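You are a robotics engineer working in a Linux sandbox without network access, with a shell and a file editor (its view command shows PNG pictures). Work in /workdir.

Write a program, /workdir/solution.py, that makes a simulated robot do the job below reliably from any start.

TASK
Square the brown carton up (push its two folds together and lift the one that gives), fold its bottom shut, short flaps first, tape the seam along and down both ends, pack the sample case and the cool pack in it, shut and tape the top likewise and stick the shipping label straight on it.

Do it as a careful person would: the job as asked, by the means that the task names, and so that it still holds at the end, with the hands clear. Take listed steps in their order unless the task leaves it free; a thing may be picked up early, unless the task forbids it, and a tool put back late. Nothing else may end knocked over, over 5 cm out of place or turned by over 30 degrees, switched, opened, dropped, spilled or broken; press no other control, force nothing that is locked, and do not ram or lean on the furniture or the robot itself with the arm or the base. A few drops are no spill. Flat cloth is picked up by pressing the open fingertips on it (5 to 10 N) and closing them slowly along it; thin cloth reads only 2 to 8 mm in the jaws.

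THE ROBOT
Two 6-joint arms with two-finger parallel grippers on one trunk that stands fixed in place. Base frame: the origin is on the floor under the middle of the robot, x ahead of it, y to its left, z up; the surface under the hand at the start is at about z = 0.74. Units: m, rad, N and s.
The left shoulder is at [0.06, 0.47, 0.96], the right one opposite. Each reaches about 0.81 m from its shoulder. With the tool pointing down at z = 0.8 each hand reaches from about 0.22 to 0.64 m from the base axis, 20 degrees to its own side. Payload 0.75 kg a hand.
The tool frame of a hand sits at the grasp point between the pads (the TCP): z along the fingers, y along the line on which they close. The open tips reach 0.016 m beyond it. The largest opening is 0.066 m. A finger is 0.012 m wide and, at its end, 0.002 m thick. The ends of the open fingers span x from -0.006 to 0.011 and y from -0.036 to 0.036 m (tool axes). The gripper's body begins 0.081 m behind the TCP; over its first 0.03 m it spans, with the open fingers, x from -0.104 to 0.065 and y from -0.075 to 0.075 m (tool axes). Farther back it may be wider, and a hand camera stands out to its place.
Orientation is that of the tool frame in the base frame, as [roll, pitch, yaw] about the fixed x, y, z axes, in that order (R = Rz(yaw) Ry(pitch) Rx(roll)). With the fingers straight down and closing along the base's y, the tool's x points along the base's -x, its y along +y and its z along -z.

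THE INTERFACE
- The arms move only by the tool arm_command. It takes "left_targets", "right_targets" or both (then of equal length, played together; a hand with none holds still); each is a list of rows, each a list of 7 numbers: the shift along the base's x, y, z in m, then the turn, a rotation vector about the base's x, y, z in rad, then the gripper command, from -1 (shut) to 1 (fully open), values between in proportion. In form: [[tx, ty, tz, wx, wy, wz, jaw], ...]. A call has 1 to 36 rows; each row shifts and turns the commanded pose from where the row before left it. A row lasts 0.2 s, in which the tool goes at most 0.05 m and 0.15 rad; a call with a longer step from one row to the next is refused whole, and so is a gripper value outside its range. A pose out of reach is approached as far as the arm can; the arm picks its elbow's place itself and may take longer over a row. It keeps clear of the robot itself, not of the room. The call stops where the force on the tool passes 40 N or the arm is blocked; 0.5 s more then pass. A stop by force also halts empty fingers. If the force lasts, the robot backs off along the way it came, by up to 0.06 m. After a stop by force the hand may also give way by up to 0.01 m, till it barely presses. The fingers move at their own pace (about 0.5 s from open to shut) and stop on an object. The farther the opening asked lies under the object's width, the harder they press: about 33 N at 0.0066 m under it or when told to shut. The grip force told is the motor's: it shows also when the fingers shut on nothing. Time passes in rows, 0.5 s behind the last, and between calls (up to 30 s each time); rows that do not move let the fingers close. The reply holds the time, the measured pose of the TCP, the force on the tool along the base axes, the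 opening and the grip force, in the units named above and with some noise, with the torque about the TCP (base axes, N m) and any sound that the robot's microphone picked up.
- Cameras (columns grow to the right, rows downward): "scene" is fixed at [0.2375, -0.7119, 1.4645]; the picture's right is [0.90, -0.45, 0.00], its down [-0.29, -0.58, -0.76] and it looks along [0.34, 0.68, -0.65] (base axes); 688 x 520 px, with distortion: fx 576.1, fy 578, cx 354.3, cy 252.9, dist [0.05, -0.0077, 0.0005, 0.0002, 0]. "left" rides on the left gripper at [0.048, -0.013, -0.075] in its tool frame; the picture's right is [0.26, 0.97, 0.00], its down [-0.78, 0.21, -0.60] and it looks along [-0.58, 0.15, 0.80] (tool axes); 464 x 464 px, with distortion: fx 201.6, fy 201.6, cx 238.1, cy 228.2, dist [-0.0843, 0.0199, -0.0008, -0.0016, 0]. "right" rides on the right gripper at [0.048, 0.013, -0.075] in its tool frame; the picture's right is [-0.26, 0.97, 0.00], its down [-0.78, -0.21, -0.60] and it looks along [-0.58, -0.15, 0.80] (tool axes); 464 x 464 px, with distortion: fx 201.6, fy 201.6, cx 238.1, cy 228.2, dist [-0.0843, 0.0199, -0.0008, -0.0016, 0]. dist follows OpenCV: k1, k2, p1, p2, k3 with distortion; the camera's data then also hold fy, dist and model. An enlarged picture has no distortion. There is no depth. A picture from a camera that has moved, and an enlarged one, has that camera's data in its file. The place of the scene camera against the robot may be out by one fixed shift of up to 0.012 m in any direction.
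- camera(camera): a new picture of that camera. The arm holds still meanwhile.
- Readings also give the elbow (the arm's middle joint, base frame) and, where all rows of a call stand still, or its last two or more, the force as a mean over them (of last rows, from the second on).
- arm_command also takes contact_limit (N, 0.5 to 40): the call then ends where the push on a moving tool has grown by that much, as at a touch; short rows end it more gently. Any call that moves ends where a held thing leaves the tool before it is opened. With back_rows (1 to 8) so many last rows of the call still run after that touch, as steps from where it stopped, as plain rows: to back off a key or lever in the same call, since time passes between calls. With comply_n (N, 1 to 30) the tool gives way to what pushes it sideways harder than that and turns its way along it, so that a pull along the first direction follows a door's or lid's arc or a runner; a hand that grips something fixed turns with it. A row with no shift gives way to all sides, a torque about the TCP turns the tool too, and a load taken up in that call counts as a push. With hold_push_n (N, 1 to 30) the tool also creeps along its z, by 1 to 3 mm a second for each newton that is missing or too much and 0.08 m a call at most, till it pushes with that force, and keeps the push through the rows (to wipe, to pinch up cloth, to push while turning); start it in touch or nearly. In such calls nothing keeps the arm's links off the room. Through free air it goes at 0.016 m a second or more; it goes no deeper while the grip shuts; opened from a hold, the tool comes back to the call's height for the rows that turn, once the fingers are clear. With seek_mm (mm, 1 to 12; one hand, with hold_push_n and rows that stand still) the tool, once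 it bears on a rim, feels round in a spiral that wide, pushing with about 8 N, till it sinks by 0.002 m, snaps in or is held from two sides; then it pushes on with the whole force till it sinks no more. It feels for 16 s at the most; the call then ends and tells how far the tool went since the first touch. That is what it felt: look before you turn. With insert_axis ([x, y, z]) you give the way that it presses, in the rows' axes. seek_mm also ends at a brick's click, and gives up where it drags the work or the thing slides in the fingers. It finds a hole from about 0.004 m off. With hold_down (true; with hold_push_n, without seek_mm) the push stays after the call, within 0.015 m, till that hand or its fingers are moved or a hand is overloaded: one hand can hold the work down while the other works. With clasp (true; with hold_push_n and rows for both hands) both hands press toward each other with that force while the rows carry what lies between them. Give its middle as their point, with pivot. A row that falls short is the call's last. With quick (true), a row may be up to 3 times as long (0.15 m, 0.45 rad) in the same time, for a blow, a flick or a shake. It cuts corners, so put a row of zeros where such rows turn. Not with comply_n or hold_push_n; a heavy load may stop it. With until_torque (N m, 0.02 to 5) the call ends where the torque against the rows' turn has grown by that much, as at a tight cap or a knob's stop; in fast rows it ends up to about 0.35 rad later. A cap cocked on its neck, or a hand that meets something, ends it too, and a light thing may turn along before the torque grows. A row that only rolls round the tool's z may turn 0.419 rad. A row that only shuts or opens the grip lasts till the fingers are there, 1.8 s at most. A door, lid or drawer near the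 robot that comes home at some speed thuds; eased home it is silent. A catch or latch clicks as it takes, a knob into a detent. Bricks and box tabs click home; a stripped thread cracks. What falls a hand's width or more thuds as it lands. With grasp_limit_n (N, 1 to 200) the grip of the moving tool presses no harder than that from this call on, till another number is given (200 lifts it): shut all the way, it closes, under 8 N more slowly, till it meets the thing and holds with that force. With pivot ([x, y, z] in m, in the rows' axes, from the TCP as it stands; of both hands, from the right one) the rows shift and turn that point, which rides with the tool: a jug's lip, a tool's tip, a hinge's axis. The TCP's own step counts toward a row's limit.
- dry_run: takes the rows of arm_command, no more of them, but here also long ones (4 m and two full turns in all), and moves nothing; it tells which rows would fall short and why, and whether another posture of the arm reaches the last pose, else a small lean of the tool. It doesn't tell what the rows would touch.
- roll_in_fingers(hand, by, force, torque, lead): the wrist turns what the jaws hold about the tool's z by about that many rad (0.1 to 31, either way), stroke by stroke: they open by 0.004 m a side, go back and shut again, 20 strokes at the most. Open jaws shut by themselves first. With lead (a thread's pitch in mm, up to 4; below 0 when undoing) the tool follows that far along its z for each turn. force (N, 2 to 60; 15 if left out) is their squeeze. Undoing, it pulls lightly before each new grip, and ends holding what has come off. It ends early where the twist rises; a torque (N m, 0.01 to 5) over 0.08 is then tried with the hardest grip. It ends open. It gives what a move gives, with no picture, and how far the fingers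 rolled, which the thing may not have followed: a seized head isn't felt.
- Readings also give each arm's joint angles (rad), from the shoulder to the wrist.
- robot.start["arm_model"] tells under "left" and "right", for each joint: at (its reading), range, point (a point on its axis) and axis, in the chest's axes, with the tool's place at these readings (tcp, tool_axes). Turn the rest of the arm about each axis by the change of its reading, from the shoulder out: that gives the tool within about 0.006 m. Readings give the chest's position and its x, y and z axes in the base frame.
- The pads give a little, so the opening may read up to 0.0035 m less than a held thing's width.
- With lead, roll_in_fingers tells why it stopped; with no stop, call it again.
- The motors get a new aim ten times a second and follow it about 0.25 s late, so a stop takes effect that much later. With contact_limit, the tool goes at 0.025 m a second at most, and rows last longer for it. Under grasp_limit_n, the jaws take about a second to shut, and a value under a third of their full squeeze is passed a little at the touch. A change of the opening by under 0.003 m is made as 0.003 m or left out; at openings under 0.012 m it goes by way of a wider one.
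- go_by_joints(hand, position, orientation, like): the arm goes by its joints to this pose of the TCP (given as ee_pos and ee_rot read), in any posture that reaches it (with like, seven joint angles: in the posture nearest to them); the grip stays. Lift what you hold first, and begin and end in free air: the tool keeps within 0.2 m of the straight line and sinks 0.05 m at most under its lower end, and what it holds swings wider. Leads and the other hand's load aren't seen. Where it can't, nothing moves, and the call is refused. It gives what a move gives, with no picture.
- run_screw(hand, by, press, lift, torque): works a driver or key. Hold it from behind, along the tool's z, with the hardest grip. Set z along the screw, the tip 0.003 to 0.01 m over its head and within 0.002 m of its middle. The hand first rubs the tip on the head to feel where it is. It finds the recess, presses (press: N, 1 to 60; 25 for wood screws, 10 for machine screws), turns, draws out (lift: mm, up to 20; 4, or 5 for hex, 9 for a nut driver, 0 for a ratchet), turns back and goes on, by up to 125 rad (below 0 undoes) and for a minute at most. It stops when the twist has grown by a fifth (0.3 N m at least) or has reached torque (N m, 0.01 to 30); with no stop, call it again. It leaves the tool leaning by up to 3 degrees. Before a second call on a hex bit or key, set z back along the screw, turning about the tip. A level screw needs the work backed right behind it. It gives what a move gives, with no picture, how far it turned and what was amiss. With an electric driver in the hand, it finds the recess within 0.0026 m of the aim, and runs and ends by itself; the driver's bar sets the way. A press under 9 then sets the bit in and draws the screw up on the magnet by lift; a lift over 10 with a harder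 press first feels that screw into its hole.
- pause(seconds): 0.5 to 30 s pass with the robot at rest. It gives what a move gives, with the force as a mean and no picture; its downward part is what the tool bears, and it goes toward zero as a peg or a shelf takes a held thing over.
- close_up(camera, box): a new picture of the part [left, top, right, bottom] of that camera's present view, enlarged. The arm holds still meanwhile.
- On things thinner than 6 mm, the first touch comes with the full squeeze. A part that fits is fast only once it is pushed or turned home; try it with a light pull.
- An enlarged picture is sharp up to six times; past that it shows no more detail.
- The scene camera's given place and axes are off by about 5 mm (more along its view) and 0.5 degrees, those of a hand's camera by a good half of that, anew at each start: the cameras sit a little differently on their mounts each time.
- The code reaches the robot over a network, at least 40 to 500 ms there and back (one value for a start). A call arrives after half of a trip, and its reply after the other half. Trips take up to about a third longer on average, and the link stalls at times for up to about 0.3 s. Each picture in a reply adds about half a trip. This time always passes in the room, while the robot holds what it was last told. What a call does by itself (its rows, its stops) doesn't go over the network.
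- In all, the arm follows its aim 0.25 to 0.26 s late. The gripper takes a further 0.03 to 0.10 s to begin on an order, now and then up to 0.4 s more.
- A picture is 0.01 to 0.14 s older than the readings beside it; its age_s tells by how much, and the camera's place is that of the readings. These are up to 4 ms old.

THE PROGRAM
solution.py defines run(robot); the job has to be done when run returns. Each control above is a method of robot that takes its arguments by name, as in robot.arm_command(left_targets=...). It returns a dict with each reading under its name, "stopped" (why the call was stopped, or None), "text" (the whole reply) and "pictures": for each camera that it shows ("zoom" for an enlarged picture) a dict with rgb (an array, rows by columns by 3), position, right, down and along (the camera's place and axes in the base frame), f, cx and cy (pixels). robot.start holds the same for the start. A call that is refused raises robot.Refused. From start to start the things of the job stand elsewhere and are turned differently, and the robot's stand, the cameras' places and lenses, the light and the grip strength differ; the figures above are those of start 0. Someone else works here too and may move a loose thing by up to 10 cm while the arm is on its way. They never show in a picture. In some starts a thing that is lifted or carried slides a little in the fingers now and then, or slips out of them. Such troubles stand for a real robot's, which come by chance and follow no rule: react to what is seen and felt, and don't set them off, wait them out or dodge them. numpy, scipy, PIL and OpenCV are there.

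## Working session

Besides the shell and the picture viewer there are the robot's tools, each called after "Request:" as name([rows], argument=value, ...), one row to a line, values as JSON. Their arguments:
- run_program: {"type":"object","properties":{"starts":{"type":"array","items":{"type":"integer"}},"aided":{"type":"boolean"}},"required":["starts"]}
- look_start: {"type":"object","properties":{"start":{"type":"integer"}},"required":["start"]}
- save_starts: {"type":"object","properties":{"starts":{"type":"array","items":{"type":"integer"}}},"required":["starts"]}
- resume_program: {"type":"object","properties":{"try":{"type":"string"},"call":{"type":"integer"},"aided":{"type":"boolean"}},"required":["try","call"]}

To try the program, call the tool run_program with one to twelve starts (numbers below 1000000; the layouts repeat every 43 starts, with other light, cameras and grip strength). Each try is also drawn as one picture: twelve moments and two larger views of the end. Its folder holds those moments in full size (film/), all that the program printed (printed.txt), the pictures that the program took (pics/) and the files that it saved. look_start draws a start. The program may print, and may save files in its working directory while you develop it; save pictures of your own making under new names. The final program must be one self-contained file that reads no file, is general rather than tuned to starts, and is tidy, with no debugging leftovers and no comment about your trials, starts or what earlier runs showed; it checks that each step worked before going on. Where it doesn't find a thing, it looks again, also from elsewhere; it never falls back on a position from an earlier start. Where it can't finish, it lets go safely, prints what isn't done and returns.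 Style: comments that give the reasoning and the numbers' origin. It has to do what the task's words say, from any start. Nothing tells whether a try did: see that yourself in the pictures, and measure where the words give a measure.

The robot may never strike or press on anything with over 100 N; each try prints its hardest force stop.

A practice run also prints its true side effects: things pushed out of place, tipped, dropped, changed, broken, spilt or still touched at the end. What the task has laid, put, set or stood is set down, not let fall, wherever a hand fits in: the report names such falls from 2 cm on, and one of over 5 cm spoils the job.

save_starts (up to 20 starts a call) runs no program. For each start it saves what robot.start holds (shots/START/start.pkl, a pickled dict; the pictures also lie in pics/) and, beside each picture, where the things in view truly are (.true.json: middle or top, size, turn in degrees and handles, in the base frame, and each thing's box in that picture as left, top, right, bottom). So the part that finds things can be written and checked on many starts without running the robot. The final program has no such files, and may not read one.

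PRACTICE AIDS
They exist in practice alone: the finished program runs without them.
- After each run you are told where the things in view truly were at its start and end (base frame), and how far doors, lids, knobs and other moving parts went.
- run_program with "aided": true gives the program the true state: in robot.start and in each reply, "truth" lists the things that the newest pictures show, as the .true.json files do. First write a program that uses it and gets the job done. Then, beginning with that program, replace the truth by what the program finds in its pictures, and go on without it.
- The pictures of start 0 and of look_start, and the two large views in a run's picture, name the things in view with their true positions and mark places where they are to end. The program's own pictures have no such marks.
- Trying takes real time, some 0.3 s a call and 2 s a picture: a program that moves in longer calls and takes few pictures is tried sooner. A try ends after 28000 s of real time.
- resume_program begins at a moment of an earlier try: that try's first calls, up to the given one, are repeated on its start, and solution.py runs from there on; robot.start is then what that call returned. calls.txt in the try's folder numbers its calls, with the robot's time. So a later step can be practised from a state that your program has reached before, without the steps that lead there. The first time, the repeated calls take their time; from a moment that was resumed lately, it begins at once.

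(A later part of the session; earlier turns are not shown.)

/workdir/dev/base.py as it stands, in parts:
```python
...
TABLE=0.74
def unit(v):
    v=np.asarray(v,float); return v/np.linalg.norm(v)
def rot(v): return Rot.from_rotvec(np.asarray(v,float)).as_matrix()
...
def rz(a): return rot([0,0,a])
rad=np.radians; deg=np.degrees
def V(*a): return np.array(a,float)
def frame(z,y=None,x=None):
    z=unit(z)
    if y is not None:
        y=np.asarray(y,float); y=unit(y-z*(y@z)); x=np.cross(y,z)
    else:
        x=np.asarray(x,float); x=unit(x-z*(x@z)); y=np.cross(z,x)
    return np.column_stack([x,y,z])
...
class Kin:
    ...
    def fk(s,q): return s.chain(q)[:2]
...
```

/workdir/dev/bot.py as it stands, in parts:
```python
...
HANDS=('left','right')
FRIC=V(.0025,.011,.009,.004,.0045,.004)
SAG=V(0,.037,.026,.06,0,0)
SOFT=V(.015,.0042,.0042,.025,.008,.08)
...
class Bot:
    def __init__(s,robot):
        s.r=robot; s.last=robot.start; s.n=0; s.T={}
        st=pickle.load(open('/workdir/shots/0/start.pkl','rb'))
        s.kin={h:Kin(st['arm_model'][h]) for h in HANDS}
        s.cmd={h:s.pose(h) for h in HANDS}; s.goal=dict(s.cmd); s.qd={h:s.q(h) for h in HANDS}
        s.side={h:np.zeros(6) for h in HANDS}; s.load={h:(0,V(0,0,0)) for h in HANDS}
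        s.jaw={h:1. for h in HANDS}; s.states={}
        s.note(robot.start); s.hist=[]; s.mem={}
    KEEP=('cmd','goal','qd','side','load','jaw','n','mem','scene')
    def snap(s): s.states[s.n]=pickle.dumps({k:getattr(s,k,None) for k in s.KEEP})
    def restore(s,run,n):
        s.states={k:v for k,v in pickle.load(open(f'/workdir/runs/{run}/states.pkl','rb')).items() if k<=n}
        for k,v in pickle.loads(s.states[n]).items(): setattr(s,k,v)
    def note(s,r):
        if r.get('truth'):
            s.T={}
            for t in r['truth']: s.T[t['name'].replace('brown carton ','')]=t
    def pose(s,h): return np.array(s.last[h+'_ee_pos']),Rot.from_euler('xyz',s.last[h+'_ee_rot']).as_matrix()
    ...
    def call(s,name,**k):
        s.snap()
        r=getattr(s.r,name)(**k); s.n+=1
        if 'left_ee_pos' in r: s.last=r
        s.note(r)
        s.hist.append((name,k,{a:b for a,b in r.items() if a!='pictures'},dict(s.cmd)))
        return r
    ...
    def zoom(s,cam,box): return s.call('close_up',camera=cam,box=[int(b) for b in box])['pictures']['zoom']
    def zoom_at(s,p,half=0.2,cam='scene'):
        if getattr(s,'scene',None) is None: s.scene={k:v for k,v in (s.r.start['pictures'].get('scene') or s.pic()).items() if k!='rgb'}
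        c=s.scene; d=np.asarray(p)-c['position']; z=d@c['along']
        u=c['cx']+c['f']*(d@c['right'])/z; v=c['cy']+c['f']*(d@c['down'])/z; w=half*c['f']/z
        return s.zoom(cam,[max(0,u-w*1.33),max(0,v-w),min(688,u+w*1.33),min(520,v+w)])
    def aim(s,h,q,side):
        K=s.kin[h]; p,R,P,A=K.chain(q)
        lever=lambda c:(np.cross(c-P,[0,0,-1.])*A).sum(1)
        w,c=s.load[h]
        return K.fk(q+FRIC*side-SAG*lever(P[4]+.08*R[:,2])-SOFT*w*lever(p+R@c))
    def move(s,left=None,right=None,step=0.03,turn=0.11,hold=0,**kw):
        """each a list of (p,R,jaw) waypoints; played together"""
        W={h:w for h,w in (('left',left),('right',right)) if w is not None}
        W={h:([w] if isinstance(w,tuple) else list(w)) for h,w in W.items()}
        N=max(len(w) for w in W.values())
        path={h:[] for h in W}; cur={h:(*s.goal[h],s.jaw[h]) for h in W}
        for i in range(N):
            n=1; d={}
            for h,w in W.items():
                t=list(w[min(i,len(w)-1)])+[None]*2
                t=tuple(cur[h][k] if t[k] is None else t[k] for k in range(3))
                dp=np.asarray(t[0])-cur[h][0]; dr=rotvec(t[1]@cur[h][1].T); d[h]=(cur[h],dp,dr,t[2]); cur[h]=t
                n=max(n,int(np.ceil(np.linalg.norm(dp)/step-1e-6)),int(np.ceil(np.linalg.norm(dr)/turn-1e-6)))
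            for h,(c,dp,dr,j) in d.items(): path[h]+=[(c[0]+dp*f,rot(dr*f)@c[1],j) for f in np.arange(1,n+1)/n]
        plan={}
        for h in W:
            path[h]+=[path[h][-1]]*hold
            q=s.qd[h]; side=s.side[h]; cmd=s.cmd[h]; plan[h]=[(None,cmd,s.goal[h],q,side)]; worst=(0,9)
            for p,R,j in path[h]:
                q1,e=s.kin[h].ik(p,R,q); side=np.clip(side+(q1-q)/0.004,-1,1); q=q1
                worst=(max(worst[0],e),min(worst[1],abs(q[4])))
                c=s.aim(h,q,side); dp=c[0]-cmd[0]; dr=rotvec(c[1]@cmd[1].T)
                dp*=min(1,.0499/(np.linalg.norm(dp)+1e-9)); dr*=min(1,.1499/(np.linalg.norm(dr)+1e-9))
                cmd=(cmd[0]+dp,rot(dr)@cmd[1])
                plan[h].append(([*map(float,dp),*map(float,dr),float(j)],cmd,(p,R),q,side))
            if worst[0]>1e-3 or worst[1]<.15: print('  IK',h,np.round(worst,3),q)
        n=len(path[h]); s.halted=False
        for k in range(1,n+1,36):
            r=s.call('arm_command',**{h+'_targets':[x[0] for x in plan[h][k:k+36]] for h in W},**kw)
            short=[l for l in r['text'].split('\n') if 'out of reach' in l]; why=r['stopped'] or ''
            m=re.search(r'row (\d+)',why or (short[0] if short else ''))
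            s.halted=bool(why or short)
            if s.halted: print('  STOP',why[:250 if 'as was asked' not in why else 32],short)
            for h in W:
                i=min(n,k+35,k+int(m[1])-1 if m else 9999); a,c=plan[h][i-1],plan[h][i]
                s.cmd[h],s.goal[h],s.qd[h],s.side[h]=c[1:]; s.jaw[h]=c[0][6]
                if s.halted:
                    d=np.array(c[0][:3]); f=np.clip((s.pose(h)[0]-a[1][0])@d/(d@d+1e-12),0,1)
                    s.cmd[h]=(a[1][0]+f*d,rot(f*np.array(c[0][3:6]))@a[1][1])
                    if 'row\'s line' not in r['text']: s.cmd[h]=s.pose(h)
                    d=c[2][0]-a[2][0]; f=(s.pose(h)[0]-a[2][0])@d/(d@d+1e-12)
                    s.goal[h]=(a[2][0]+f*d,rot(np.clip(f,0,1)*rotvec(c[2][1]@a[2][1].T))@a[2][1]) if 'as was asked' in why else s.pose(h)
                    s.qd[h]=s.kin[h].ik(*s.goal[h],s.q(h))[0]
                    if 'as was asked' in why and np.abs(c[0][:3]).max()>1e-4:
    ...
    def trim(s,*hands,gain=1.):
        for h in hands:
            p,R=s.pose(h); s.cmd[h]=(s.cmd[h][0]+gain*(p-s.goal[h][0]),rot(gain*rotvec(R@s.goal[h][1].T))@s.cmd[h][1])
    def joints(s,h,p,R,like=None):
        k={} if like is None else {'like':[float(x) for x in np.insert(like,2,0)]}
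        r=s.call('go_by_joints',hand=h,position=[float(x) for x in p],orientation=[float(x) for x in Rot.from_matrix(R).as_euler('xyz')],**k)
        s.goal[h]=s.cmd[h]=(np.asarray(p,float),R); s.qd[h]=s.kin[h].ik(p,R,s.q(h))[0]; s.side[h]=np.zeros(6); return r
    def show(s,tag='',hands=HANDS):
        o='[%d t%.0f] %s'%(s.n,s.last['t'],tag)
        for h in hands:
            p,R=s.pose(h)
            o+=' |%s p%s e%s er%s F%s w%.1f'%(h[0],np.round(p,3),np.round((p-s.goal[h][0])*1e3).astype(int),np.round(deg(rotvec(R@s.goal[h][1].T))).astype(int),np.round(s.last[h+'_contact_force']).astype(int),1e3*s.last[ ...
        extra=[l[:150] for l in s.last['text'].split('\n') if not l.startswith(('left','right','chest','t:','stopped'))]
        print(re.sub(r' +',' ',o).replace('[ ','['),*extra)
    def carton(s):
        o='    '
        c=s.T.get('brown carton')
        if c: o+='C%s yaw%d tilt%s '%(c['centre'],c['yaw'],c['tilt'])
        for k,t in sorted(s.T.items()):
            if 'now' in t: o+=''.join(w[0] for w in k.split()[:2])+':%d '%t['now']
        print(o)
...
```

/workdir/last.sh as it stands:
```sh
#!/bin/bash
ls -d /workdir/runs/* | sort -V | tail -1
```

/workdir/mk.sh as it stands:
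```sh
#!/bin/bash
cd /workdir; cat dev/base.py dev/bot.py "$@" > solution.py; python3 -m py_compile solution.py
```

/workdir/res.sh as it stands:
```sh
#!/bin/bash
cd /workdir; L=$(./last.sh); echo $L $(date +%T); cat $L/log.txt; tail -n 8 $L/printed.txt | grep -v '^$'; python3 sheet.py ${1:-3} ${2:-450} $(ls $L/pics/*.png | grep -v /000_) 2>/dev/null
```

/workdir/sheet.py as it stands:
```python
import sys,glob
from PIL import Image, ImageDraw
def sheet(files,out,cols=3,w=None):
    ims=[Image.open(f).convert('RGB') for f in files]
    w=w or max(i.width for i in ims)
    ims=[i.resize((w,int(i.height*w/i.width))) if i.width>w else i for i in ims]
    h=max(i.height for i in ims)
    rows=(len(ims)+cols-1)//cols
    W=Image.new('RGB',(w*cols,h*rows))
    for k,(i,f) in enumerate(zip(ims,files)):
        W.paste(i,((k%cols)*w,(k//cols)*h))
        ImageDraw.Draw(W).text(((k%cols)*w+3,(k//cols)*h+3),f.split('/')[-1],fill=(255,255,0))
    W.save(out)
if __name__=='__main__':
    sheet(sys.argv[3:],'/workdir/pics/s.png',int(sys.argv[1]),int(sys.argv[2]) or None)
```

```bash
cd /workdir && cat > dev/e5.py <<'EOF'
def main(b):
    C=V(.367,-.028,TABLE); Rc=rz(rad(-90))
    P=lambda x,y,z: C+Rc@V(x,y,z)
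    def L(x,z,t):
        t=rad(t); R=Rc@frame([np.sin(t),0,-np.cos(t)],y=[0,1,0]); return (P(x,0,z)-0.016*R[:,2],R,0.3)
    def Rr(x,z,t=20):
        t=rad(t); R=Rc@frame([-np.sin(t),0,-np.cos(t)],x=[0,-1,0]); return (P(x,0,z)-0.016*R[:,2]-.033*(Rc@V(np.cos(t),0,-np.sin(t))),R,1)
    b.joints('left',*L(-.125,.2,20)[:2]); b.joints('right',*Rr(.27,.2)[:2])
    b.move(left=L(-.118,.02,20),right=Rr(.265,.02)); b.show('over')
    b.move(left=L(-.118,-.02,20),contact_limit=4); zl=.02+b.goal['left'][0][2]-L(0,.02,20)[0][2]
    b.move(right=Rr(.265,-.02),contact_limit=4); zr=.02+b.goal['right'][0][2]-Rr(0,.02)[0][2]; b.show('down'); print(zl,zr)
    b.move(right=Rr(.265,zr+.002),left=L(-.118,zl+.001,20)); b.show('up')
    b.move(right=Rr(.225,zr+.001),step=.005); b.show('in'); b.carton()
    b.move(right=Rr(.22,zr+.025),step=.005); b.show('lift'); b.carton()
    for x in (.21,.20,.19,.18):
        b.move(right=Rr(x,zr+.027),step=.005); b.show('in'); b.carton()
        if b.T['back wall']['now']<174: break
    W=.145
    def at(th,xa,drop,back=0):
        th=rad(th); return Rr(xa+.21+W*np.cos(th)+back,zr+W*np.sin(th)-drop)
    b.move(right=[at(20,-.13,0),at(35,-.12,0)],step=.01); b.show('35'); b.carton()
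    b.move(left=[L(-.118,zl+.006,20)]+[L(-.118+.024*k,zl+.006+.001*k,20+6*k) for k in range(1,6)],right=[at(35,-.12,0)]+[at(35+10*k,-.12+.024*k+.001*k,.002*k) for k in range(1,6)],step=.01); b.show('85'); b.zoom_at(P(.1,0,.05)); b.carton()
    xa=.005
    b.move(right=at(85,xa,.024),step=.005); b.show('hook'); b.zoom_at(P(.1,0,.05)); b.carton()
    b.move(left=[L(-.02,zl+.02,45),L(-.06,.2,30),L(-.3,.25,20)]); b.show('left off'); b.carton()
    for ths in ([90,100],[110,120],[130,135]):
        b.move(right=[at(t,xa,.024,.01) for t in ths],step=0.01); b.show(str(ths[-1])); b.zoom_at(P(.1,0,.05)); b.carton()
    b.move(right=[at(t,xa,.012,.02) for t in (120,105,90,80)]+[Rr(.3,.25)],step=0.01); b.show('back'); b.zoom_at(P(.1,0,.05)); b.carton()
    for i in range(1): b.call('pause',seconds=5); b.carton()
EOF
./mk.sh dev/e5.py
```

```text
(no output)
```

Request:
run_program(starts=[24], aided=true)

```text
start 24: the program ran to its end; ended at 48 s after 27 calls; force stops 0; side effects: ship tray was pushed out of place; picture: runs/015_start24/film.png
truly, at the start (base frame, m): brown carton middle [0.367, -0.028, 0.742], turned -90.0 degrees; sample case middle [0.414, 0.22, 0.771], turned -90.0 degrees; brown carton inside top [0.322, -0.028, 0.816], turned -90.0 degrees; cool pack middle [0.31, 0.22, 0.761], turned -90.0 degrees; shipping label middle [0.536, 0.19, 0.815], turned -90.0 degrees; brown carton left wall middle [0.367, 0.005, 0.748], turned to 2.0 degrees (shut 90.0, open 0.0); brown carton left bottom flap middle [0.283, 0.005, 0.748], turned to 0.0 degrees (shut 90.0, open 0.0); brown carton front bottom flap middle [0.279, -0.028, 0.742], turned to 0.0 degrees (shut 90.0, open 0.0); brown carton back wall middle [0.367, -0.173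, 0.751], turned to 178.0 degrees (shut 90.0, open 0.0); brown carton left top flap middle [0.451, 0.005, 0.748], turned to 0.0 degrees (shut 90.0, open 0.0); brown carton back bottom flap middle [0.279, -0.173, 0.751], turned to 0.0 degrees (shut 90.0, open 0.0); brown carton front top flap middle [0.455, -0.028, 0.742], turned to 0.0 degrees (shut 90.0, open 0.0); brown carton back top flap middle [0.455, -0.173, 0.751], turned to 0.0 degrees (shut 90.0, open 0.0); cold goods tray middle [0.362, 0.22, 0.748], turned -90.0 degrees; label feeder middle [0.562, 0.19, 0.777], turned -90.0 degrees; red tape gun middle [0.407, -0.4, 0.769], turned 0.0 degrees
truly, at the end (base frame, m): brown carton middle [0.375, 0.024, 0.742], turned -89.0 degrees; sample case middle [0.413, 0.275, 0.771], turned -90.0 degrees; brown carton inside top [0.331, 0.024, 0.816], turned -89.0 degrees; cool pack middle [0.309, 0.274, 0.761], turned -89.0 degrees; shipping label middle [0.536, 0.19, 0.815], turned -90.0 degrees; cold goods tray middle [0.361, 0.275, 0.748], turned -89.0 degrees; red tape gun middle [0.407, -0.4, 0.769], turned 0.0 degrees; brown carton right wall middle [0.377, -0.153, 0.744], turned to 2.0 degrees (shut 90.0, open 0.0); label feeder middle [0.562, 0.19, 0.777], turned -90.0 degrees; brown carton right bottom flap middle [0.293, -0.154, 0.744], turned to -0.0 degrees (shut 90.0, open 0.0); brown carton back wall middle [0.377, -0.121, 0.751], turned to 178.0 degrees (shut 90.0, open 0.0); brown carton back bottom flap middle [0.289, -0.121, 0.751], turned to 0.3 degrees (shut 90.0, open 0.0); brown carton back top flap middle [0.464, -0.12, 0.751], turned to 0.3 degrees (shut 90.0, open 0.0); brown carton left wall middle [0.375, 0.057, 0.748], turned to 2.0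 degrees (shut 90.0, open 0.0); brown carton left bottom flap middle [0.291, 0.056, 0.748], turned to 0.1 degrees (shut 90.0, open 0.0); brown carton left top flap middle [0.459, 0.058, 0.748], turned to 0.1 degrees (shut 90.0, open 0.0)
truly, parts that move: brown carton left wall turns from 90 (shut) to 0 (open) degrees: 2 at the start, 2 to 2 on the way, 2 at the end; brown carton left bottom flap turns from 90 (shut) to 0 (open) degrees: 0 at the start, 0 to 0.1 on the way, 0.1 at the end; brown carton front bottom flap turns from 90 (shut) to 0 (open) degrees: 0 at the start, -0.1 to 0 on the way, -0.1 at the end; brown carton back wall turns from 90 (shut) to 0 (open) degrees: 178 at the start, 178 to 178 on the way, 178 at the end; brown carton left top flap turns from 90 (shut) to 0 (open) degrees: 0 at the start, 0 to 0.1 on the way, 0.1 at the end; brown carton back bottom flap turns from 90 (shut) to 0 (open) degrees: 0 at the start, 0 to 0.3 on the way, 0.3 at the end; brown carton front top flap turns from 90 (shut) to 0 (open) degrees: 0 at the start, 0 to 0 on the way, -0 at the end; brown carton back top flap turns from 90 (shut) to 0 (open) degrees: 0 at the start, 0 to 0.3 on the way, 0.3 at the end
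```

```bash
cd /workdir && ./res.sh
```

```text
/workdir/runs/015_start24 06:42:08
[3 t6] over |l p[0.367 0.096 0.774] e[0 1 -1] er[0 0 0] F[0 0 3] w43.0 |r p[0.364 -0.268 0.786] e[-3 -1 -1] er[0 0 0] F[1 0 2] w65.9
  STOP stopped in row 2 (left hand): th []
  STOP stopped in row 2 (right hand): t []
[5 t9] down |l p[0.365 0.098 0.758] e[-2 2 0] er[0 0 0] F[-2 0 2] w42.9 |r p[0.364 -0.268 0.768] e[-3 -1 0] er[0 0 -1] F[1 0 4] w65.8
0.0025649180610132216 0.0017782533332327821
[6 t10] up |l p[0.37 0.093 0.762] e[4 -3 4] er[0 0 0] F[-2 3 1] w43.0 |r p[0.364 -0.268 0.77 ] e[-3 0 0] er[0 0 0] F[0 -1 -4] w65.9
[7 t13] in |l p[0.373 0.094 0.763] e[6 -1 4] er[0 0 0] F[-1 3 1] w43.0 |r p[0.372 -0.236 0.771] e[5 -8 2] er[0 -1 -1] F[-4 -7 2] w65.9
    C[0.369, -0.011, 0.742] yaw-90 tilt0 bb:0 bt:0 bw:178 fb:0 ft:0 lb:0 lt:0 lw:2 
[8 t14] lift |l p[0.374 0.095 0.763] e[7 0 4] er[0 0 0] F[-2 5 3] w43.2 |r p[0.372 -0.233 0.793] e[5 -11 0] er[0 0 -1] F[-1 -6 -5] w65.9
    C[0.369, -0.01, 0.748] yaw-90 tilt4 bb:0 bt:0 bw:178 fb:0 ft:0 lb:0 lt:0 lw:2 
[9 t15] in |l p[0.377 0.098 0.763] e[10 3 4] er[0 0 0] F[-1 7 4] w43.2 |r p[0.377 -0.23 0.796] e[10 -18 1] er[0 -1 -1] F[-4 -11 0] w65.9
    C[0.373, -0.007, 0.749] yaw-90 tilt4 bb:0 bt:0 bw:178 fb:0 ft:0 lb:0 lt:0 lw:2 
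[10 t16] in |l p[0.379 0.101 0.763] e[12 5 4] er[0 0 0] F[-2 9 7] w43.2 |r p[0.379 -0.228 0.795] e[12 -25 0] er[0 0 -2] F[-5 -16 2] w65.9
    C[0.375, -0.005, 0.749] yaw-90 tilt4 bb:0 bt:0 bw:178 fb:0 ft:0 lb:0 lt:0 lw:2 
[11 t17] in |l p[0.382 0.103 0.762] e[15 8 4] er[0 0 1] F[-2 12 10] w43.2 |r p[0.383 -0.224 0.795] e[16 -32 0] er[-1 0 -3] F[-4 -19 1] w66.1
    C[0.378, -0.002, 0.749] yaw-90 tilt4 bb:0 bt:0 bw:178 fb:0 ft:0 lb:0 lt:0 lw:2 
[12 t18] in |l p[0.385 0.107 0.762] e[18 11 4] er[0 0 1] F[-2 14 12] w43.2 |r p[0.388 -0.221 0.793] e[21 -39 -2] er[-1 0 -3] F[-4 -23 2] w66.1
    C[0.381, 0.001, 0.748] yaw-89 tilt4 bb:0 bt:0 bw:178 fb:0 ft:0 lb:0 lt:0 lw:2 
[13 t21] 35 |l p[0.38 0.101 0.763] e[13 6 4] er[0 0 1] F[0 5 3] w42.9 |r p[0.371 -0.218 0.854] e[4 -7 3] er[0 0 0] F[0 -4 -4] w65.9
    C[0.373, -0.003, 0.766] yaw-91 tilt14 bb:0 bt:0 bw:178 fb:0 ft:0 lb:0 lt:0 lw:2 
[14 t25] 85 |l p[0.4 -0. 0.774] e[33 17 10] er[0 -1 4] F[-1 13 9] w42.7 |r p[0.38 -0.247 0.91 ] e[13 -17 7] er[0 -1 -2] F[-1 -9 2] w65.9
    C[0.396, -0.083, 0.796] yaw-92 tilt32 bb:0 bt:0 bw:178 fb:0 ft:0 lb:0 lt:0 lw:2 rb:0 rt:0 rw:2 
[16 t26] hook |l p[0.381 -0.016 0.775] e[14 2 11] er[-1 0 2] F[-2 5 6] w42.9 |r p[0.372 -0.236 0.894] e[5 -6 6] er[0 -1 -1] F[1 -4 5] w65.9
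    C[0.381, -0.093, 0.8] yaw-90 tilt34 bb:0 bt:0 bw:178 fb:0 ft:0 lb:0 lt:0 lw:2 rb:0 rw:2 
[18 t30] left off |l p[0.369 0.278 1.008] e[2 1 2] er[0 0 0] F[4 -2 0] w43.0 |r p[0.368 -0.232 0.892] e[1 -2 4] er[0 0 0] F[0 0 2] w65.9
    C[0.374, -0.031, 0.78] yaw-89 tilt21 bb:0 bt:0 bw:178 fb:0 ft:0 lb:0 lw:2 rb:0 rw:2 
[19 t32] 100 |l p[0.368 0.279 1.007] e[1 2 2] er[0 0 0] F[4 -2 -1] w43.0 |r p[0.368 -0.203 0.891] e[1 -1 4] er[0 0 0] F[-4 -2 0] w65.9
    C[0.376, -0.001, 0.78] yaw-90 tilt21 bb:0 bt:0 bw:178 fb:0 ft:0 lb:0 lw:2 rb:0 rt:0 rw:2 
[21 t34] 120 |l p[0.368 0.279 1.007] e[1 2 2] er[0 0 0] F[4 -2 -1] w43.0 |r p[0.371 -0.159 0.872] e[4 -4 3] er[0 0 0] F[-5 -4 1] w65.9
    C[0.378, 0.047, 0.774] yaw-90 tilt18 bb:0 bt:0 bw:178 fb:0 ft:0 lw:2 rb:0 rt:0 rw:2 
[23 t36] 135 |l p[0.368 0.28 1.007] e[1 2 2] er[0 0 0] F[4 -1 0] w43.0 |r p[0.371 -0.128 0.85 ] e[4 -3 3] er[0 0 0] F[-4 -5 1] w65.9
    C[0.377, 0.083, 0.768] yaw-89 tilt14 bb:0 bt:0 bw:178 fb:0 ft:0 lb:0 lt:0 lw:2 rb:0 rt:0 
[25 t42] back |l p[0.367 0.28 1.008] e[0 2 2] er[0 0 0] F[3 -2 0] w43.0 |r p[0.369 -0.304 1.02 ] e[2 -1 4] er[1 0 0] F[0 1 -4] w65.9
    C[0.375, 0.024, 0.742] yaw-89 tilt0 bb:0 bt:0 bw:178 fb:0 ft:0 lb:0 lt:0 lw:2 
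    C[0.375, 0.024, 0.742] yaw-89 tilt0 bb:0 bt:0 bw:178 fb:0 ft:0 lb:0 lt:0 lw:2 
```

View /workdir/pics/s.png

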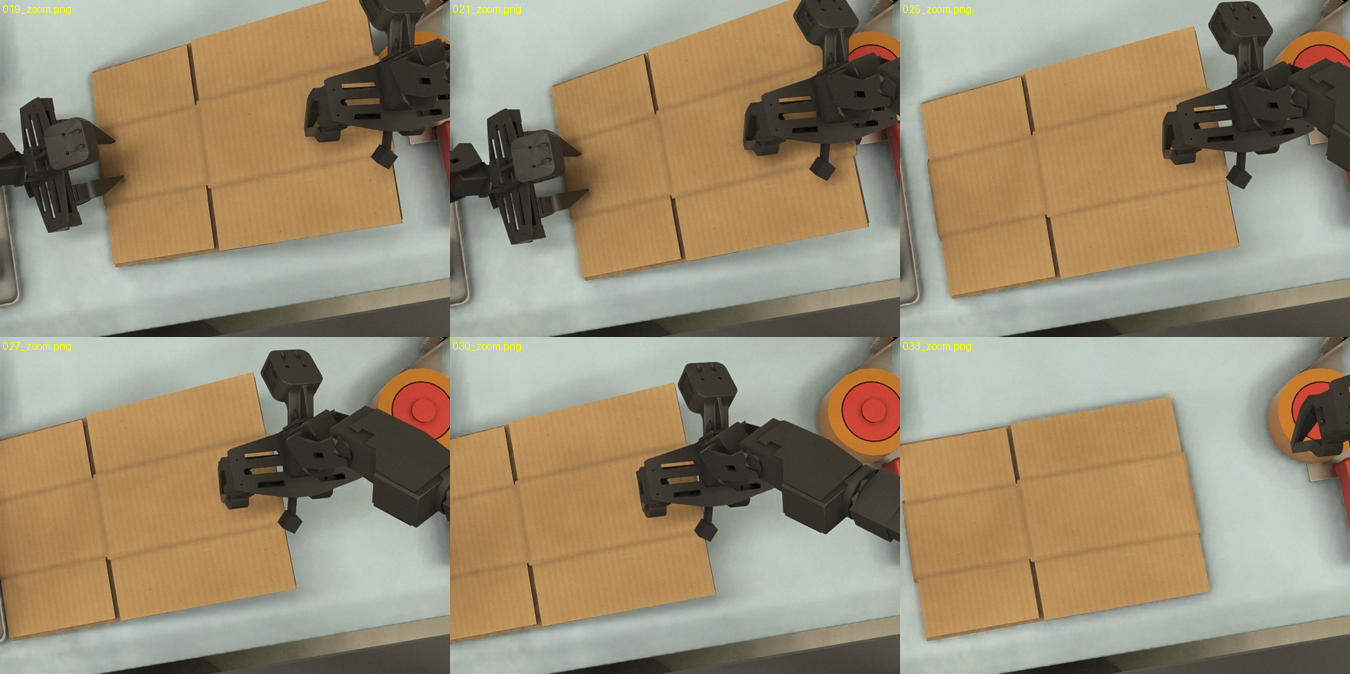

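```bash
cd /workdir && cat > dev/e6.py <<'EOF'
def main(b):
    C=V(.367,-.028,TABLE); Rc=rz(rad(-90))
    P=lambda x,y,z: C+Rc@V(x,y,z)
    def L(x,z,t):
        t=rad(t); R=Rc@frame([np.sin(t),0,-np.cos(t)],y=[0,1,0]); return (P(x,0,z)-0.016*R[:,2],R,-.2)
    def Rr(x,z,t=20,mode=0):
        t=rad(t)
        if mode==1:
            R=Rc@frame([-np.sin(t),0,-np.cos(t)],y=[0,-1,0]); return (P(x,0,z)-0.016*R[:,2],R,-.2)
        R=Rc@frame([-np.sin(t),0,-np.cos(t)],x=[0,-1,0]); return (P(x,0,z)-0.016*R[:,2]-.033*(Rc@V(np.cos(t),0,-np.sin(t))),R,1)
    b.joints('left',*L(-.125,.2,20)[:2]); b.joints('right',*Rr(.27,.2)[:2])
    first=True
    for lt,rt,mode in ((20,20,0),(20,30,1),(20,0,0),(20,5,1),(3,30,1)):
        c=b.T['brown carton']; C=V(*c['centre'][:2],TABLE); Rc=rz(rad(c['yaw']))
        print('=== ',lt,rt,mode)
        b.move(left=L(-.122,.05,lt),right=Rr(.268,.05,rt,mode)); b.move(left=L(-.118,.015,lt),right=Rr(.265,.015,rt,mode)); b.trim('left','right')
        b.move(left=L(-.118,-.02,lt),contact_limit=4)
        b.move(right=Rr(.265,-.02,rt,mode),contact_limit=4); zr=.02+b.goal['right'][0][2]-Rr(0,.02,rt,mode)[0][2]
        b.move(right=Rr(.265,zr+.002,rt,mode)); b.show('up')
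        b.move(right=Rr(.225,zr+.001,rt,mode),step=.005)
        if first:
            b.zoom('right',[132,132,332,332]); b.zoom('left',[132,132,332,332])
        for x,z in ((.22,.02),(.21,.025),(.2,.03),(.19,.035),(.175,.04)):
            b.move(right=Rr(x,zr+z,rt,mode),step=.005); b.show('in'); b.carton()
            if b.T['back wall']['now']<176: break
        if first:
            b.zoom('right',[132,132,332,332]); b.zoom('left',[132,132,332,332]); first=False
        b.move(right=[Rr(.225,zr+.01,rt,mode),Rr(.225,zr+.003,rt,mode),Rr(.265,zr+.004,rt,mode),Rr(.268,.05,rt,mode)],step=.008)
        b.move(left=L(-.122,.05,lt)); b.carton()
EOF
./mk.sh dev/e6.py
```

```text
(no output)
```

Request:
run_program(starts=[24], aided=true)

```text
start 24: the program ran to its end; ended at 109 s after 65 calls; force stops 0; side effects: none; picture: runs/016_start24/film.png
truly, at the start (base frame, m): brown carton middle [0.367, -0.028, 0.742], turned -90.0 degrees; sample case middle [0.414, 0.22, 0.771], turned -90.0 degrees; brown carton inside top [0.322, -0.028, 0.816], turned -90.0 degrees; cool pack middle [0.31, 0.22, 0.761], turned -90.0 degrees; shipping label middle [0.536, 0.19, 0.815], turned -90.0 degrees; brown carton left wall middle [0.367, 0.005, 0.748], turned to 2.0 degrees (shut 90.0, open 0.0); brown carton left bottom flap middle [0.283, 0.005, 0.748], turned to 0.0 degrees (shut 90.0, open 0.0); brown carton front bottom flap middle [0.279, -0.028, 0.742], turned to 0.0 degrees (shut 90.0, open 0.0); brown carton back wall middle [0.367, -0.173, 0.751], turned to 178.0 degrees (shut 90.0, open 0.0); brown carton left top flap middle [0.451, 0.005, 0.748], turned to 0.0 degrees (shut 90.0, open 0.0); brown carton back bottom flap middle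 [0.279, -0.173, 0.751], turned to 0.0 degrees (shut 90.0, open 0.0); brown carton front top flap middle [0.455, -0.028, 0.742], turned to 0.0 degrees (shut 90.0, open 0.0); brown carton back top flap middle [0.455, -0.173, 0.751], turned to 0.0 degrees (shut 90.0, open 0.0); cold goods tray middle [0.362, 0.22, 0.748], turned -90.0 degrees; label feeder middle [0.562, 0.19, 0.777], turned -90.0 degrees; red tape gun middle [0.407, -0.4, 0.769], turned 0.0 degrees
truly, at the end (base frame, m): brown carton middle [0.368, 0.009, 0.742], turned -86.0 degrees; sample case middle [0.417, 0.239, 0.771], turned -88.0 degrees; brown carton inside top [0.323, 0.006, 0.816], turned -86.0 degrees; cool pack middle [0.313, 0.227, 0.761], turned -87.0 degrees; shipping label middle [0.536, 0.19, 0.815], turned -90.0 degrees; brown carton left wall middle [0.366, 0.041, 0.748], turned to 2.0 degrees (shut 90.0, open 0.0); brown carton right wall middle [0.379, -0.169, 0.744], turned to 2.0 degrees (shut 90.0, open 0.0); cold goods tray middle [0.365, 0.23, 0.748], turned -87.0 degrees; brown carton left top flap middle [0.449, 0.046, 0.748], turned to -0.1 degrees (shut 90.0, open 0.0); brown carton left bottom flap middle [0.282, 0.036, 0.748], turned to 0.0 degrees (shut 90.0, open 0.0); red tape gun middle [0.407, -0.4, 0.769], turned 0.0 degrees; brown carton right bottom flap middle [0.295, -0.174, 0.744], turned to 0.0 degrees (shut 90.0, open 0.0); brown carton back wall middle [0.377, -0.136, 0.751], turned to 178.0 degrees (shut 90.0, open 0.0); brown carton right top flap middle [0.462, -0.164, 0.744], turned to 0.0 degrees (shut 90.0, open 0.0); brown carton front top flap middle [0.455, 0.014, 0.742], turned to 0.4 degrees (shut 90.0, open 0.0); brown carton front bottom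 flap middle [0.28, 0.003, 0.742], turned to 0.1 degrees (shut 90.0, open 0.0)
truly, parts that move: brown carton left wall turns from 90 (shut) to 0 (open) degrees: 2 at the start, 2 to 11.5 on the way, 2 at the end; brown carton left bottom flap turns from 90 (shut) to 0 (open) degrees: 0 at the start, 0 to 0 on the way, 0 at the end; brown carton front bottom flap turns from 90 (shut) to 0 (open) degrees: 0 at the start, 0 to 0.1 on the way, 0.1 at the end; brown carton back wall turns from 90 (shut) to 0 (open) degrees: 178 at the start, 168.6 to 178 on the way, 178 at the end; brown carton left top flap turns from 90 (shut) to 0 (open) degrees: 0 at the start, -0.1 to 0 on the way, -0.1 at the end; brown carton back bottom flap turns from 90 (shut) to 0 (open) degrees: 0 at the start, 0 to 0 on the way, 0 at the end; brown carton front top flap turns from 90 (shut) to 0 (open) degrees: 0 at the start, 0 to 0.5 on the way, 0.4 at the end; brown carton back top flap turns from 90 (shut) to 0 (open) degrees: 0 at the start, 0 to 0 on the way, 0 at the end
```

```bash
cd /workdir && ./res.sh 2 600 | grep -v STOP | sed 's/ bb:.*bw:/ bw:/; s/ fb:.*//; s/er\[[^]]*\]//g'
```

```text
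/workdir/runs/016_start24 06:48:48
===  20 20 0
[7 t11] up |l p[0.37 0.092 0.757] e[3 -3 0]  F[0 -1 0] w25.9 |r p[0.367 -0.267 0.771] e[0 1 2]  F[-1 0 -4] w65.9
[11 t15] in |l p[0.374 0.097 0.757] e[7 1 0]  F[-1 5 4] w26.2 |r p[0.378 -0.241 0.788] e[11 -18 0]  F[1 -10 -5] w65.9
    C[0.37, -0.017, 0.747] yaw-89 tilt2 bw:178
[12 t16] in |l p[0.376 0.1 0.757] e[9 4 0]  F[0 6 6] w26.2 |r p[0.382 -0.237 0.792] e[14 -25 0]  F[-1 -13 -4] w65.9
    C[0.372, -0.014, 0.748] yaw-89 tilt3 bw:178
[13 t17] in |l p[0.378 0.102 0.757] e[11 6 0]  F[-2 9 9] w26.2 |r p[0.385 -0.234 0.796] e[18 -32 -2]  F[0 -17 -4] w66.1
    C[0.375, -0.012, 0.749] yaw-89 tilt4 bw:178
[14 t18] in |l p[0.38 0.105 0.757] e[13 10 0]  F[-3 12 10] w26.2 |r p[0.39 -0.23 0.801] e[23 -38 -2]  F[-1 -21 -3] w66.1
    C[0.378, -0.008, 0.751] yaw-89 tilt5 bw:178
[15 t20] in |l p[0.384 0.11 0.757] e[17 14 0]  F[-3 16 11] w26.1 |r p[0.397 -0.225 0.807] e[30 -48 0]  F[-5 -28 3] w66.1
    C[0.382, -0.003, 0.752] yaw-88 tilt6 bw:178
    C[0.365, -0.019, 0.742] yaw-90 tilt0 bw:178
===  20 30 1
[24 t35] up |l p[0.366 0.104 0.757] e[1 -1 0]  F[1 0 2] w25.9 |r p[0.372 -0.292 0.763] e[7 0 2]  F[3 1 -4] w25.9
[26 t39] in |l p[0.372 0.109 0.757] e[7 5 0]  F[0 4 6] w25.8 |r p[0.377 -0.265 0.778] e[12 -18 -1]  F[-1 -10 -4] w25.9
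    C[0.369, -0.004, 0.745] yaw-90 tilt1 bw:175
    C[0.367, -0.009, 0.742] yaw-88 tilt0 bw:178
===  20 0 0
[33 t52] up |l p[0.362 0.114 0.76 ] e[0 -1 0]  F[0 -1 0] w25.9 |r p[0.376 -0.24 0.771] e[1 1 2]  F[4 2 -4] w65.9
[35 t56] in |l p[0.362 0.114 0.76 ] e[0 -1 0]  F[0 0 0] w25.9 |r p[0.374 -0.196 0.791] e[1 0 4]  F[0 -1 -4] w65.9
    C[0.369, -0.01, 0.742] yaw-89 tilt0 bw:178
[36 t57] in |l p[0.362 0.114 0.76 ] e[0 -1 0]  F[1 0 0] w25.9 |r p[0.373 -0.186 0.796] e[0 -1 4]  F[-2 -2 -1] w65.9
    C[0.369, -0.01, 0.742] yaw-89 tilt0 bw:178
[37 t58] in |l p[0.362 0.114 0.76 ] e[0 -1 0]  F[0 0 -1] w25.9 |r p[0.374 -0.176 0.802] e[1 0 5]  F[-4 -3 1] w65.9
    C[0.369, -0.01, 0.742] yaw-89 tilt0 bw:178
[38 t59] in |l p[0.362 0.114 0.76 ] e[0 -1 0]  F[0 0 0] w25.9 |r p[0.374 -0.168 0.806] e[1 -2 5]  F[-3 -2 0] w65.9
    C[0.369, -0.01, 0.742] yaw-89 tilt0 bw:178
[39 t61] in |l p[0.362 0.114 0.76 ] e[0 -1 0]  F[-1 0 0] w25.9 |r p[0.374 -0.152 0.812] e[2 -1 5]  F[-4 -4 1] w65.9
    C[0.369, -0.01, 0.742] yaw-89 tilt0 bw:178
    C[0.369, -0.01, 0.742] yaw-89 tilt0 bw:178
===  20 5 1
[46 t76] up |l p[0.367 0.112 0.757] e[0 -2 0]  F[1 -1 1] w25.9 |r p[0.374 -0.277 0.758] e[0 -1 -1]  F[0 -1 -4] w25.9
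[48 t79] in |l p[0.371 0.117 0.757] e[4 3 0]  F[2 4 4] w25.8 |r p[0.386 -0.25 0.776] e[13 -18 -2]  F[0 -10 -4] w25.9
    C[0.371, 0.003, 0.746] yaw-88 tilt2 bw:178
[49 t80] in |l p[0.372 0.117 0.757] e[5 4 0]  F[-2 8 7] w25.8 |r p[0.389 -0.248 0.78 ] e[16 -27 -3]  F[-2 -15 -2] w26.1
    C[0.372, 0.004, 0.747] yaw-88 tilt3 bw:178
[50 t82] in |l p[0.373 0.119 0.757] e[6 5 0]  F[-1 8 8] w25.8 |r p[0.392 -0.247 0.784] e[20 -35 -3]  F[-2 -19 -3] w26.1
    C[0.374, 0.005, 0.748] yaw-87 tilt3 bw:178
[51 t83] in |l p[0.376 0.123 0.757] e[9 9 0]  F[-1 11 9] w25.8 |r p[0.396 -0.242 0.79 ] e[24 -41 -2]  F[-3 -23 0] w25.9
    C[0.377, 0.01, 0.75] yaw-87 tilt4 bw:178
[52 t84] in |l p[0.379 0.127 0.757] e[12 14 0]  F[-2 13 10] w25.8 |r p[0.405 -0.236 0.796] e[33 -50 -2]  F[-4 -28 3] w25.9
    C[0.382, 0.014, 0.752] yaw-86 tilt5 bw:178
    C[0.366, 0.0, 0.742] yaw-88 tilt0 bw:178
===  3 30 1
[59 t97] up |l p[0.362 0.116 0.756] e[0 -3 0]  F[-2 2 3] w25.8 |r p[0.382 -0.271 0.762] e[7 2 1]  F[4 0 -4] w25.9
[61 t101] in |l p[0.367 0.122 0.756] e[5 3 0]  F[0 5 5] w26.1 |r p[0.388 -0.249 0.778] e[14 -21 -1]  F[1 -10 -4] w25.9
    C[0.368, 0.012, 0.746] yaw-88 tilt2 bw:178
[62 t102] in |l p[0.369 0.124 0.756] e[7 6 0]  F[-1 8 6] w26.1 |r p[0.391 -0.245 0.782] e[17 -27 -2]  F[0 -16 -4] w25.9
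    C[0.371, 0.015, 0.747] yaw-88 tilt3 bw:177
[63 t103] in |l p[0.371 0.128 0.756] e[9 9 0]  F[-1 11 9] w26.1 |r p[0.394 -0.239 0.787] e[21 -32 -3]  F[0 -18 -2] w25.9
    C[0.374, 0.018, 0.742] yaw-88 tilt0 bw:168
    C[0.368, 0.009, 0.742] yaw-86 tilt0 bw:178
```

View /workdir/pics/s.png

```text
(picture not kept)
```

```bash
cd /workdir
python3 - <<'EOF'
import re
s=open('/workdir/dev/bot.py').read()
s=s.replace("""    def aim(s,h,q,side):""","""    def aim(s,h,q,side,F=None):""")
s=s.replace("""        return K.fk(q+FRIC*side-SAG*lever(P[4]+.08*R[:,2])-SOFT*w*lever(p+R@c))""",
"""        push=0 if F is None else SOFT*(np.cross(p+.016*R[:,2]-P,F)*A).sum(1)
        return K.fk(q+FRIC*side-SAG*lever(P[4]+.08*R[:,2])-SOFT*w*lever(p+R@c)+push)""")
s=s.replace("s.jaw={h:1. for h in HANDS}; s.states={}","s.jaw={h:1. for h in HANDS}; s.states={}; s.F={h:V(0,0,0) for h in HANDS}")
s=s.replace("KEEP=('cmd',","KEEP=('F','cmd',")
s=s.replace("cur={h:(*s.goal[h],s.jaw[h]) for h in W}","cur={h:(*s.goal[h],s.jaw[h],V(0,0,0)+s.F[h]) for h in W}")
s=s.replace("""t=list(w[min(i,len(w)-1)])+[None]*2
                t=tuple(cur[h][k] if t[k] is None else t[k] for k in range(3))""","""t=list(w[min(i,len(w)-1)])+[None]*3
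                if t[3] is None: t[3]=V(0,0,0)
                t=tuple(cur[h][k] if t[k] is None else t[k] for k in range(4))""")
s=s.replace("d[h]=(cur[h],dp,dr,t[2]); cur[h]=t","d[h]=(cur[h],dp,dr,t[2],t[3]-cur[h][3]); cur[h]=t")
s=s.replace("n=max(n,int(np.ceil(np.linalg.norm(dp)/step-1e-6)),","n=max(n,int(np.ceil(np.linalg.norm(d[h][4])/3-1e-6)),int(np.ceil(np.linalg.norm(dp)/step-1e-6)),")
s=s.replace("for h,(c,dp,dr,j) in d.items(): path[h]+=[(c[0]+dp*f,rot(dr*f)@c[1],j) for f","for h,(c,dp,dr,j,dF) in d.items(): path[h]+=[(c[0]+dp*f,rot(dr*f)@c[1],j,c[3]+dF*f) for f")
s=s.replace("plan[h]=[(None,cmd,s.goal[h],q,side)]","plan[h]=[(None,cmd,s.goal[h],q,side,s.F[h])]")
s=s.replace("for p,R,j in path[h]:","for p,R,j,F in path[h]:")
s=s.replace("c=s.aim(h,q,side); dp","c=s.aim(h,q,side,F); dp")
s=s.replace("cmd,(p,R),q,side))","cmd,(p,R),q,side,F))")
s=s.replace("s.cmd[h],s.goal[h],s.qd[h],s.side[h]=c[1:]","s.cmd[h],s.goal[h],s.qd[h],s.side[h],s.F[h]=c[1:]")
open('/workdir/dev/bot.py','w').write(s)
EOF
cat > dev/e7.py <<'EOF'
def main(b):
    C=V(.367,-.028,TABLE); Rc=rz(rad(-90))
    P=lambda x,y,z: C+Rc@V(x,y,z)
    def L(x,z,t,F=(0,0)):
        t=rad(t); R=Rc@frame([np.sin(t),0,-np.cos(t)],y=[0,1,0]); return (P(x,0,z)-0.016*R[:,2],R,-1,Rc@V(F[0],0,F[1]))
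    def Rr(x,z,F=(0,0),t=22):
        t=rad(t); R=Rc@frame([-np.sin(t),0,-np.cos(t)],x=[0,-1,0]); return (P(x,0,z)-0.016*R[:,2]-.033*(Rc@V(np.cos(t),0,-np.sin(t))),R,1,Rc@V(F[0],0,F[1]))
    def loc(h,w): return Rc.T@(b.pose(h)[0]-w[0])
    b.joints('left',*L(-.125,.2,20)[:2]); b.joints('right',*Rr(.27,.2)[:2])
    b.move(left=L(-.118,.02,20),right=Rr(.265,.02)); b.show('over')
    b.move(left=L(-.118,-.02,20),contact_limit=4); zl=loc('left',L(0,0,20))[2]
    b.move(right=Rr(.265,-.02),contact_limit=4); zr=loc('right',Rr(0,0))[2]; b.show('down'); print(zl,zr)
    b.move(right=[Rr(.265,zr+.02),Rr(.26,zr+.009)],step=.005); b.show('up')
    b.move(right=Rr(.228,zr+.009),step=.005); b.show('in'); b.carton()
    xc=loc('right',Rr(0,0))[0]; xl=loc('left',L(0,0,20))[0]; print(xl,xc,loc('right',Rr(0,zr)))
    W=.145
    def at(th,f,dx=0,down=0):
        th=rad(th); d=unit([.21+W*np.cos(th),W*np.sin(th)])
        return Rr(xc-W+W*np.cos(th)+dx,zr+.004+W*np.sin(th),-f*d-down*V(np.cos(th),np.sin(th)))
    b.move(left=L(xl,zl,20,(6,0)),right=at(2,8)); b.show('squeeze')
    b.move(left=L(xl,zl,20,(13,0)),right=at(10,15),step=.005); b.show('10'); b.carton()
    b.move(left=[L(xl,zl,20,(11,0)),L(xl,zl,20,(4,0))],right=[at(20,13),at(40,5,0,2)],step=.01); b.show('40'); b.carton()
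    b.move(left=[L(xl+.02*k,zl+.005+.001*k,20+4*k,(2,0)) for k in range(1,6)],right=[at(40+8*k,2,.02*k,4) for k in range(1,6)],step=.01); b.show('80'); b.zoom_at(P(.1,0,.05)); b.carton()
    b.move(left=[L(xl+.08,zl+.02,40),L(-.06,.2,30),L(-.3,.25,20)]); b.show('left off'); b.carton()
    for ths in ([90,100],[110,120],[130,135]):
        b.move(right=[at(t,0,.1,4) for t in ths],step=0.01); b.show(str(ths[-1])); b.zoom_at(P(.1,0,.05)); b.carton()
    b.move(right=[at(t,0,.1,0) for t in (120,105,90,80,70)]+[Rr(.3,.25)],step=0.01); b.show('back'); b.zoom_at(P(.1,0,.05)); b.carton()
    for i in range(1): b.call('pause',seconds=5); b.carton()
EOF
./mk.sh dev/e7.py
```

```text
(no output)
```

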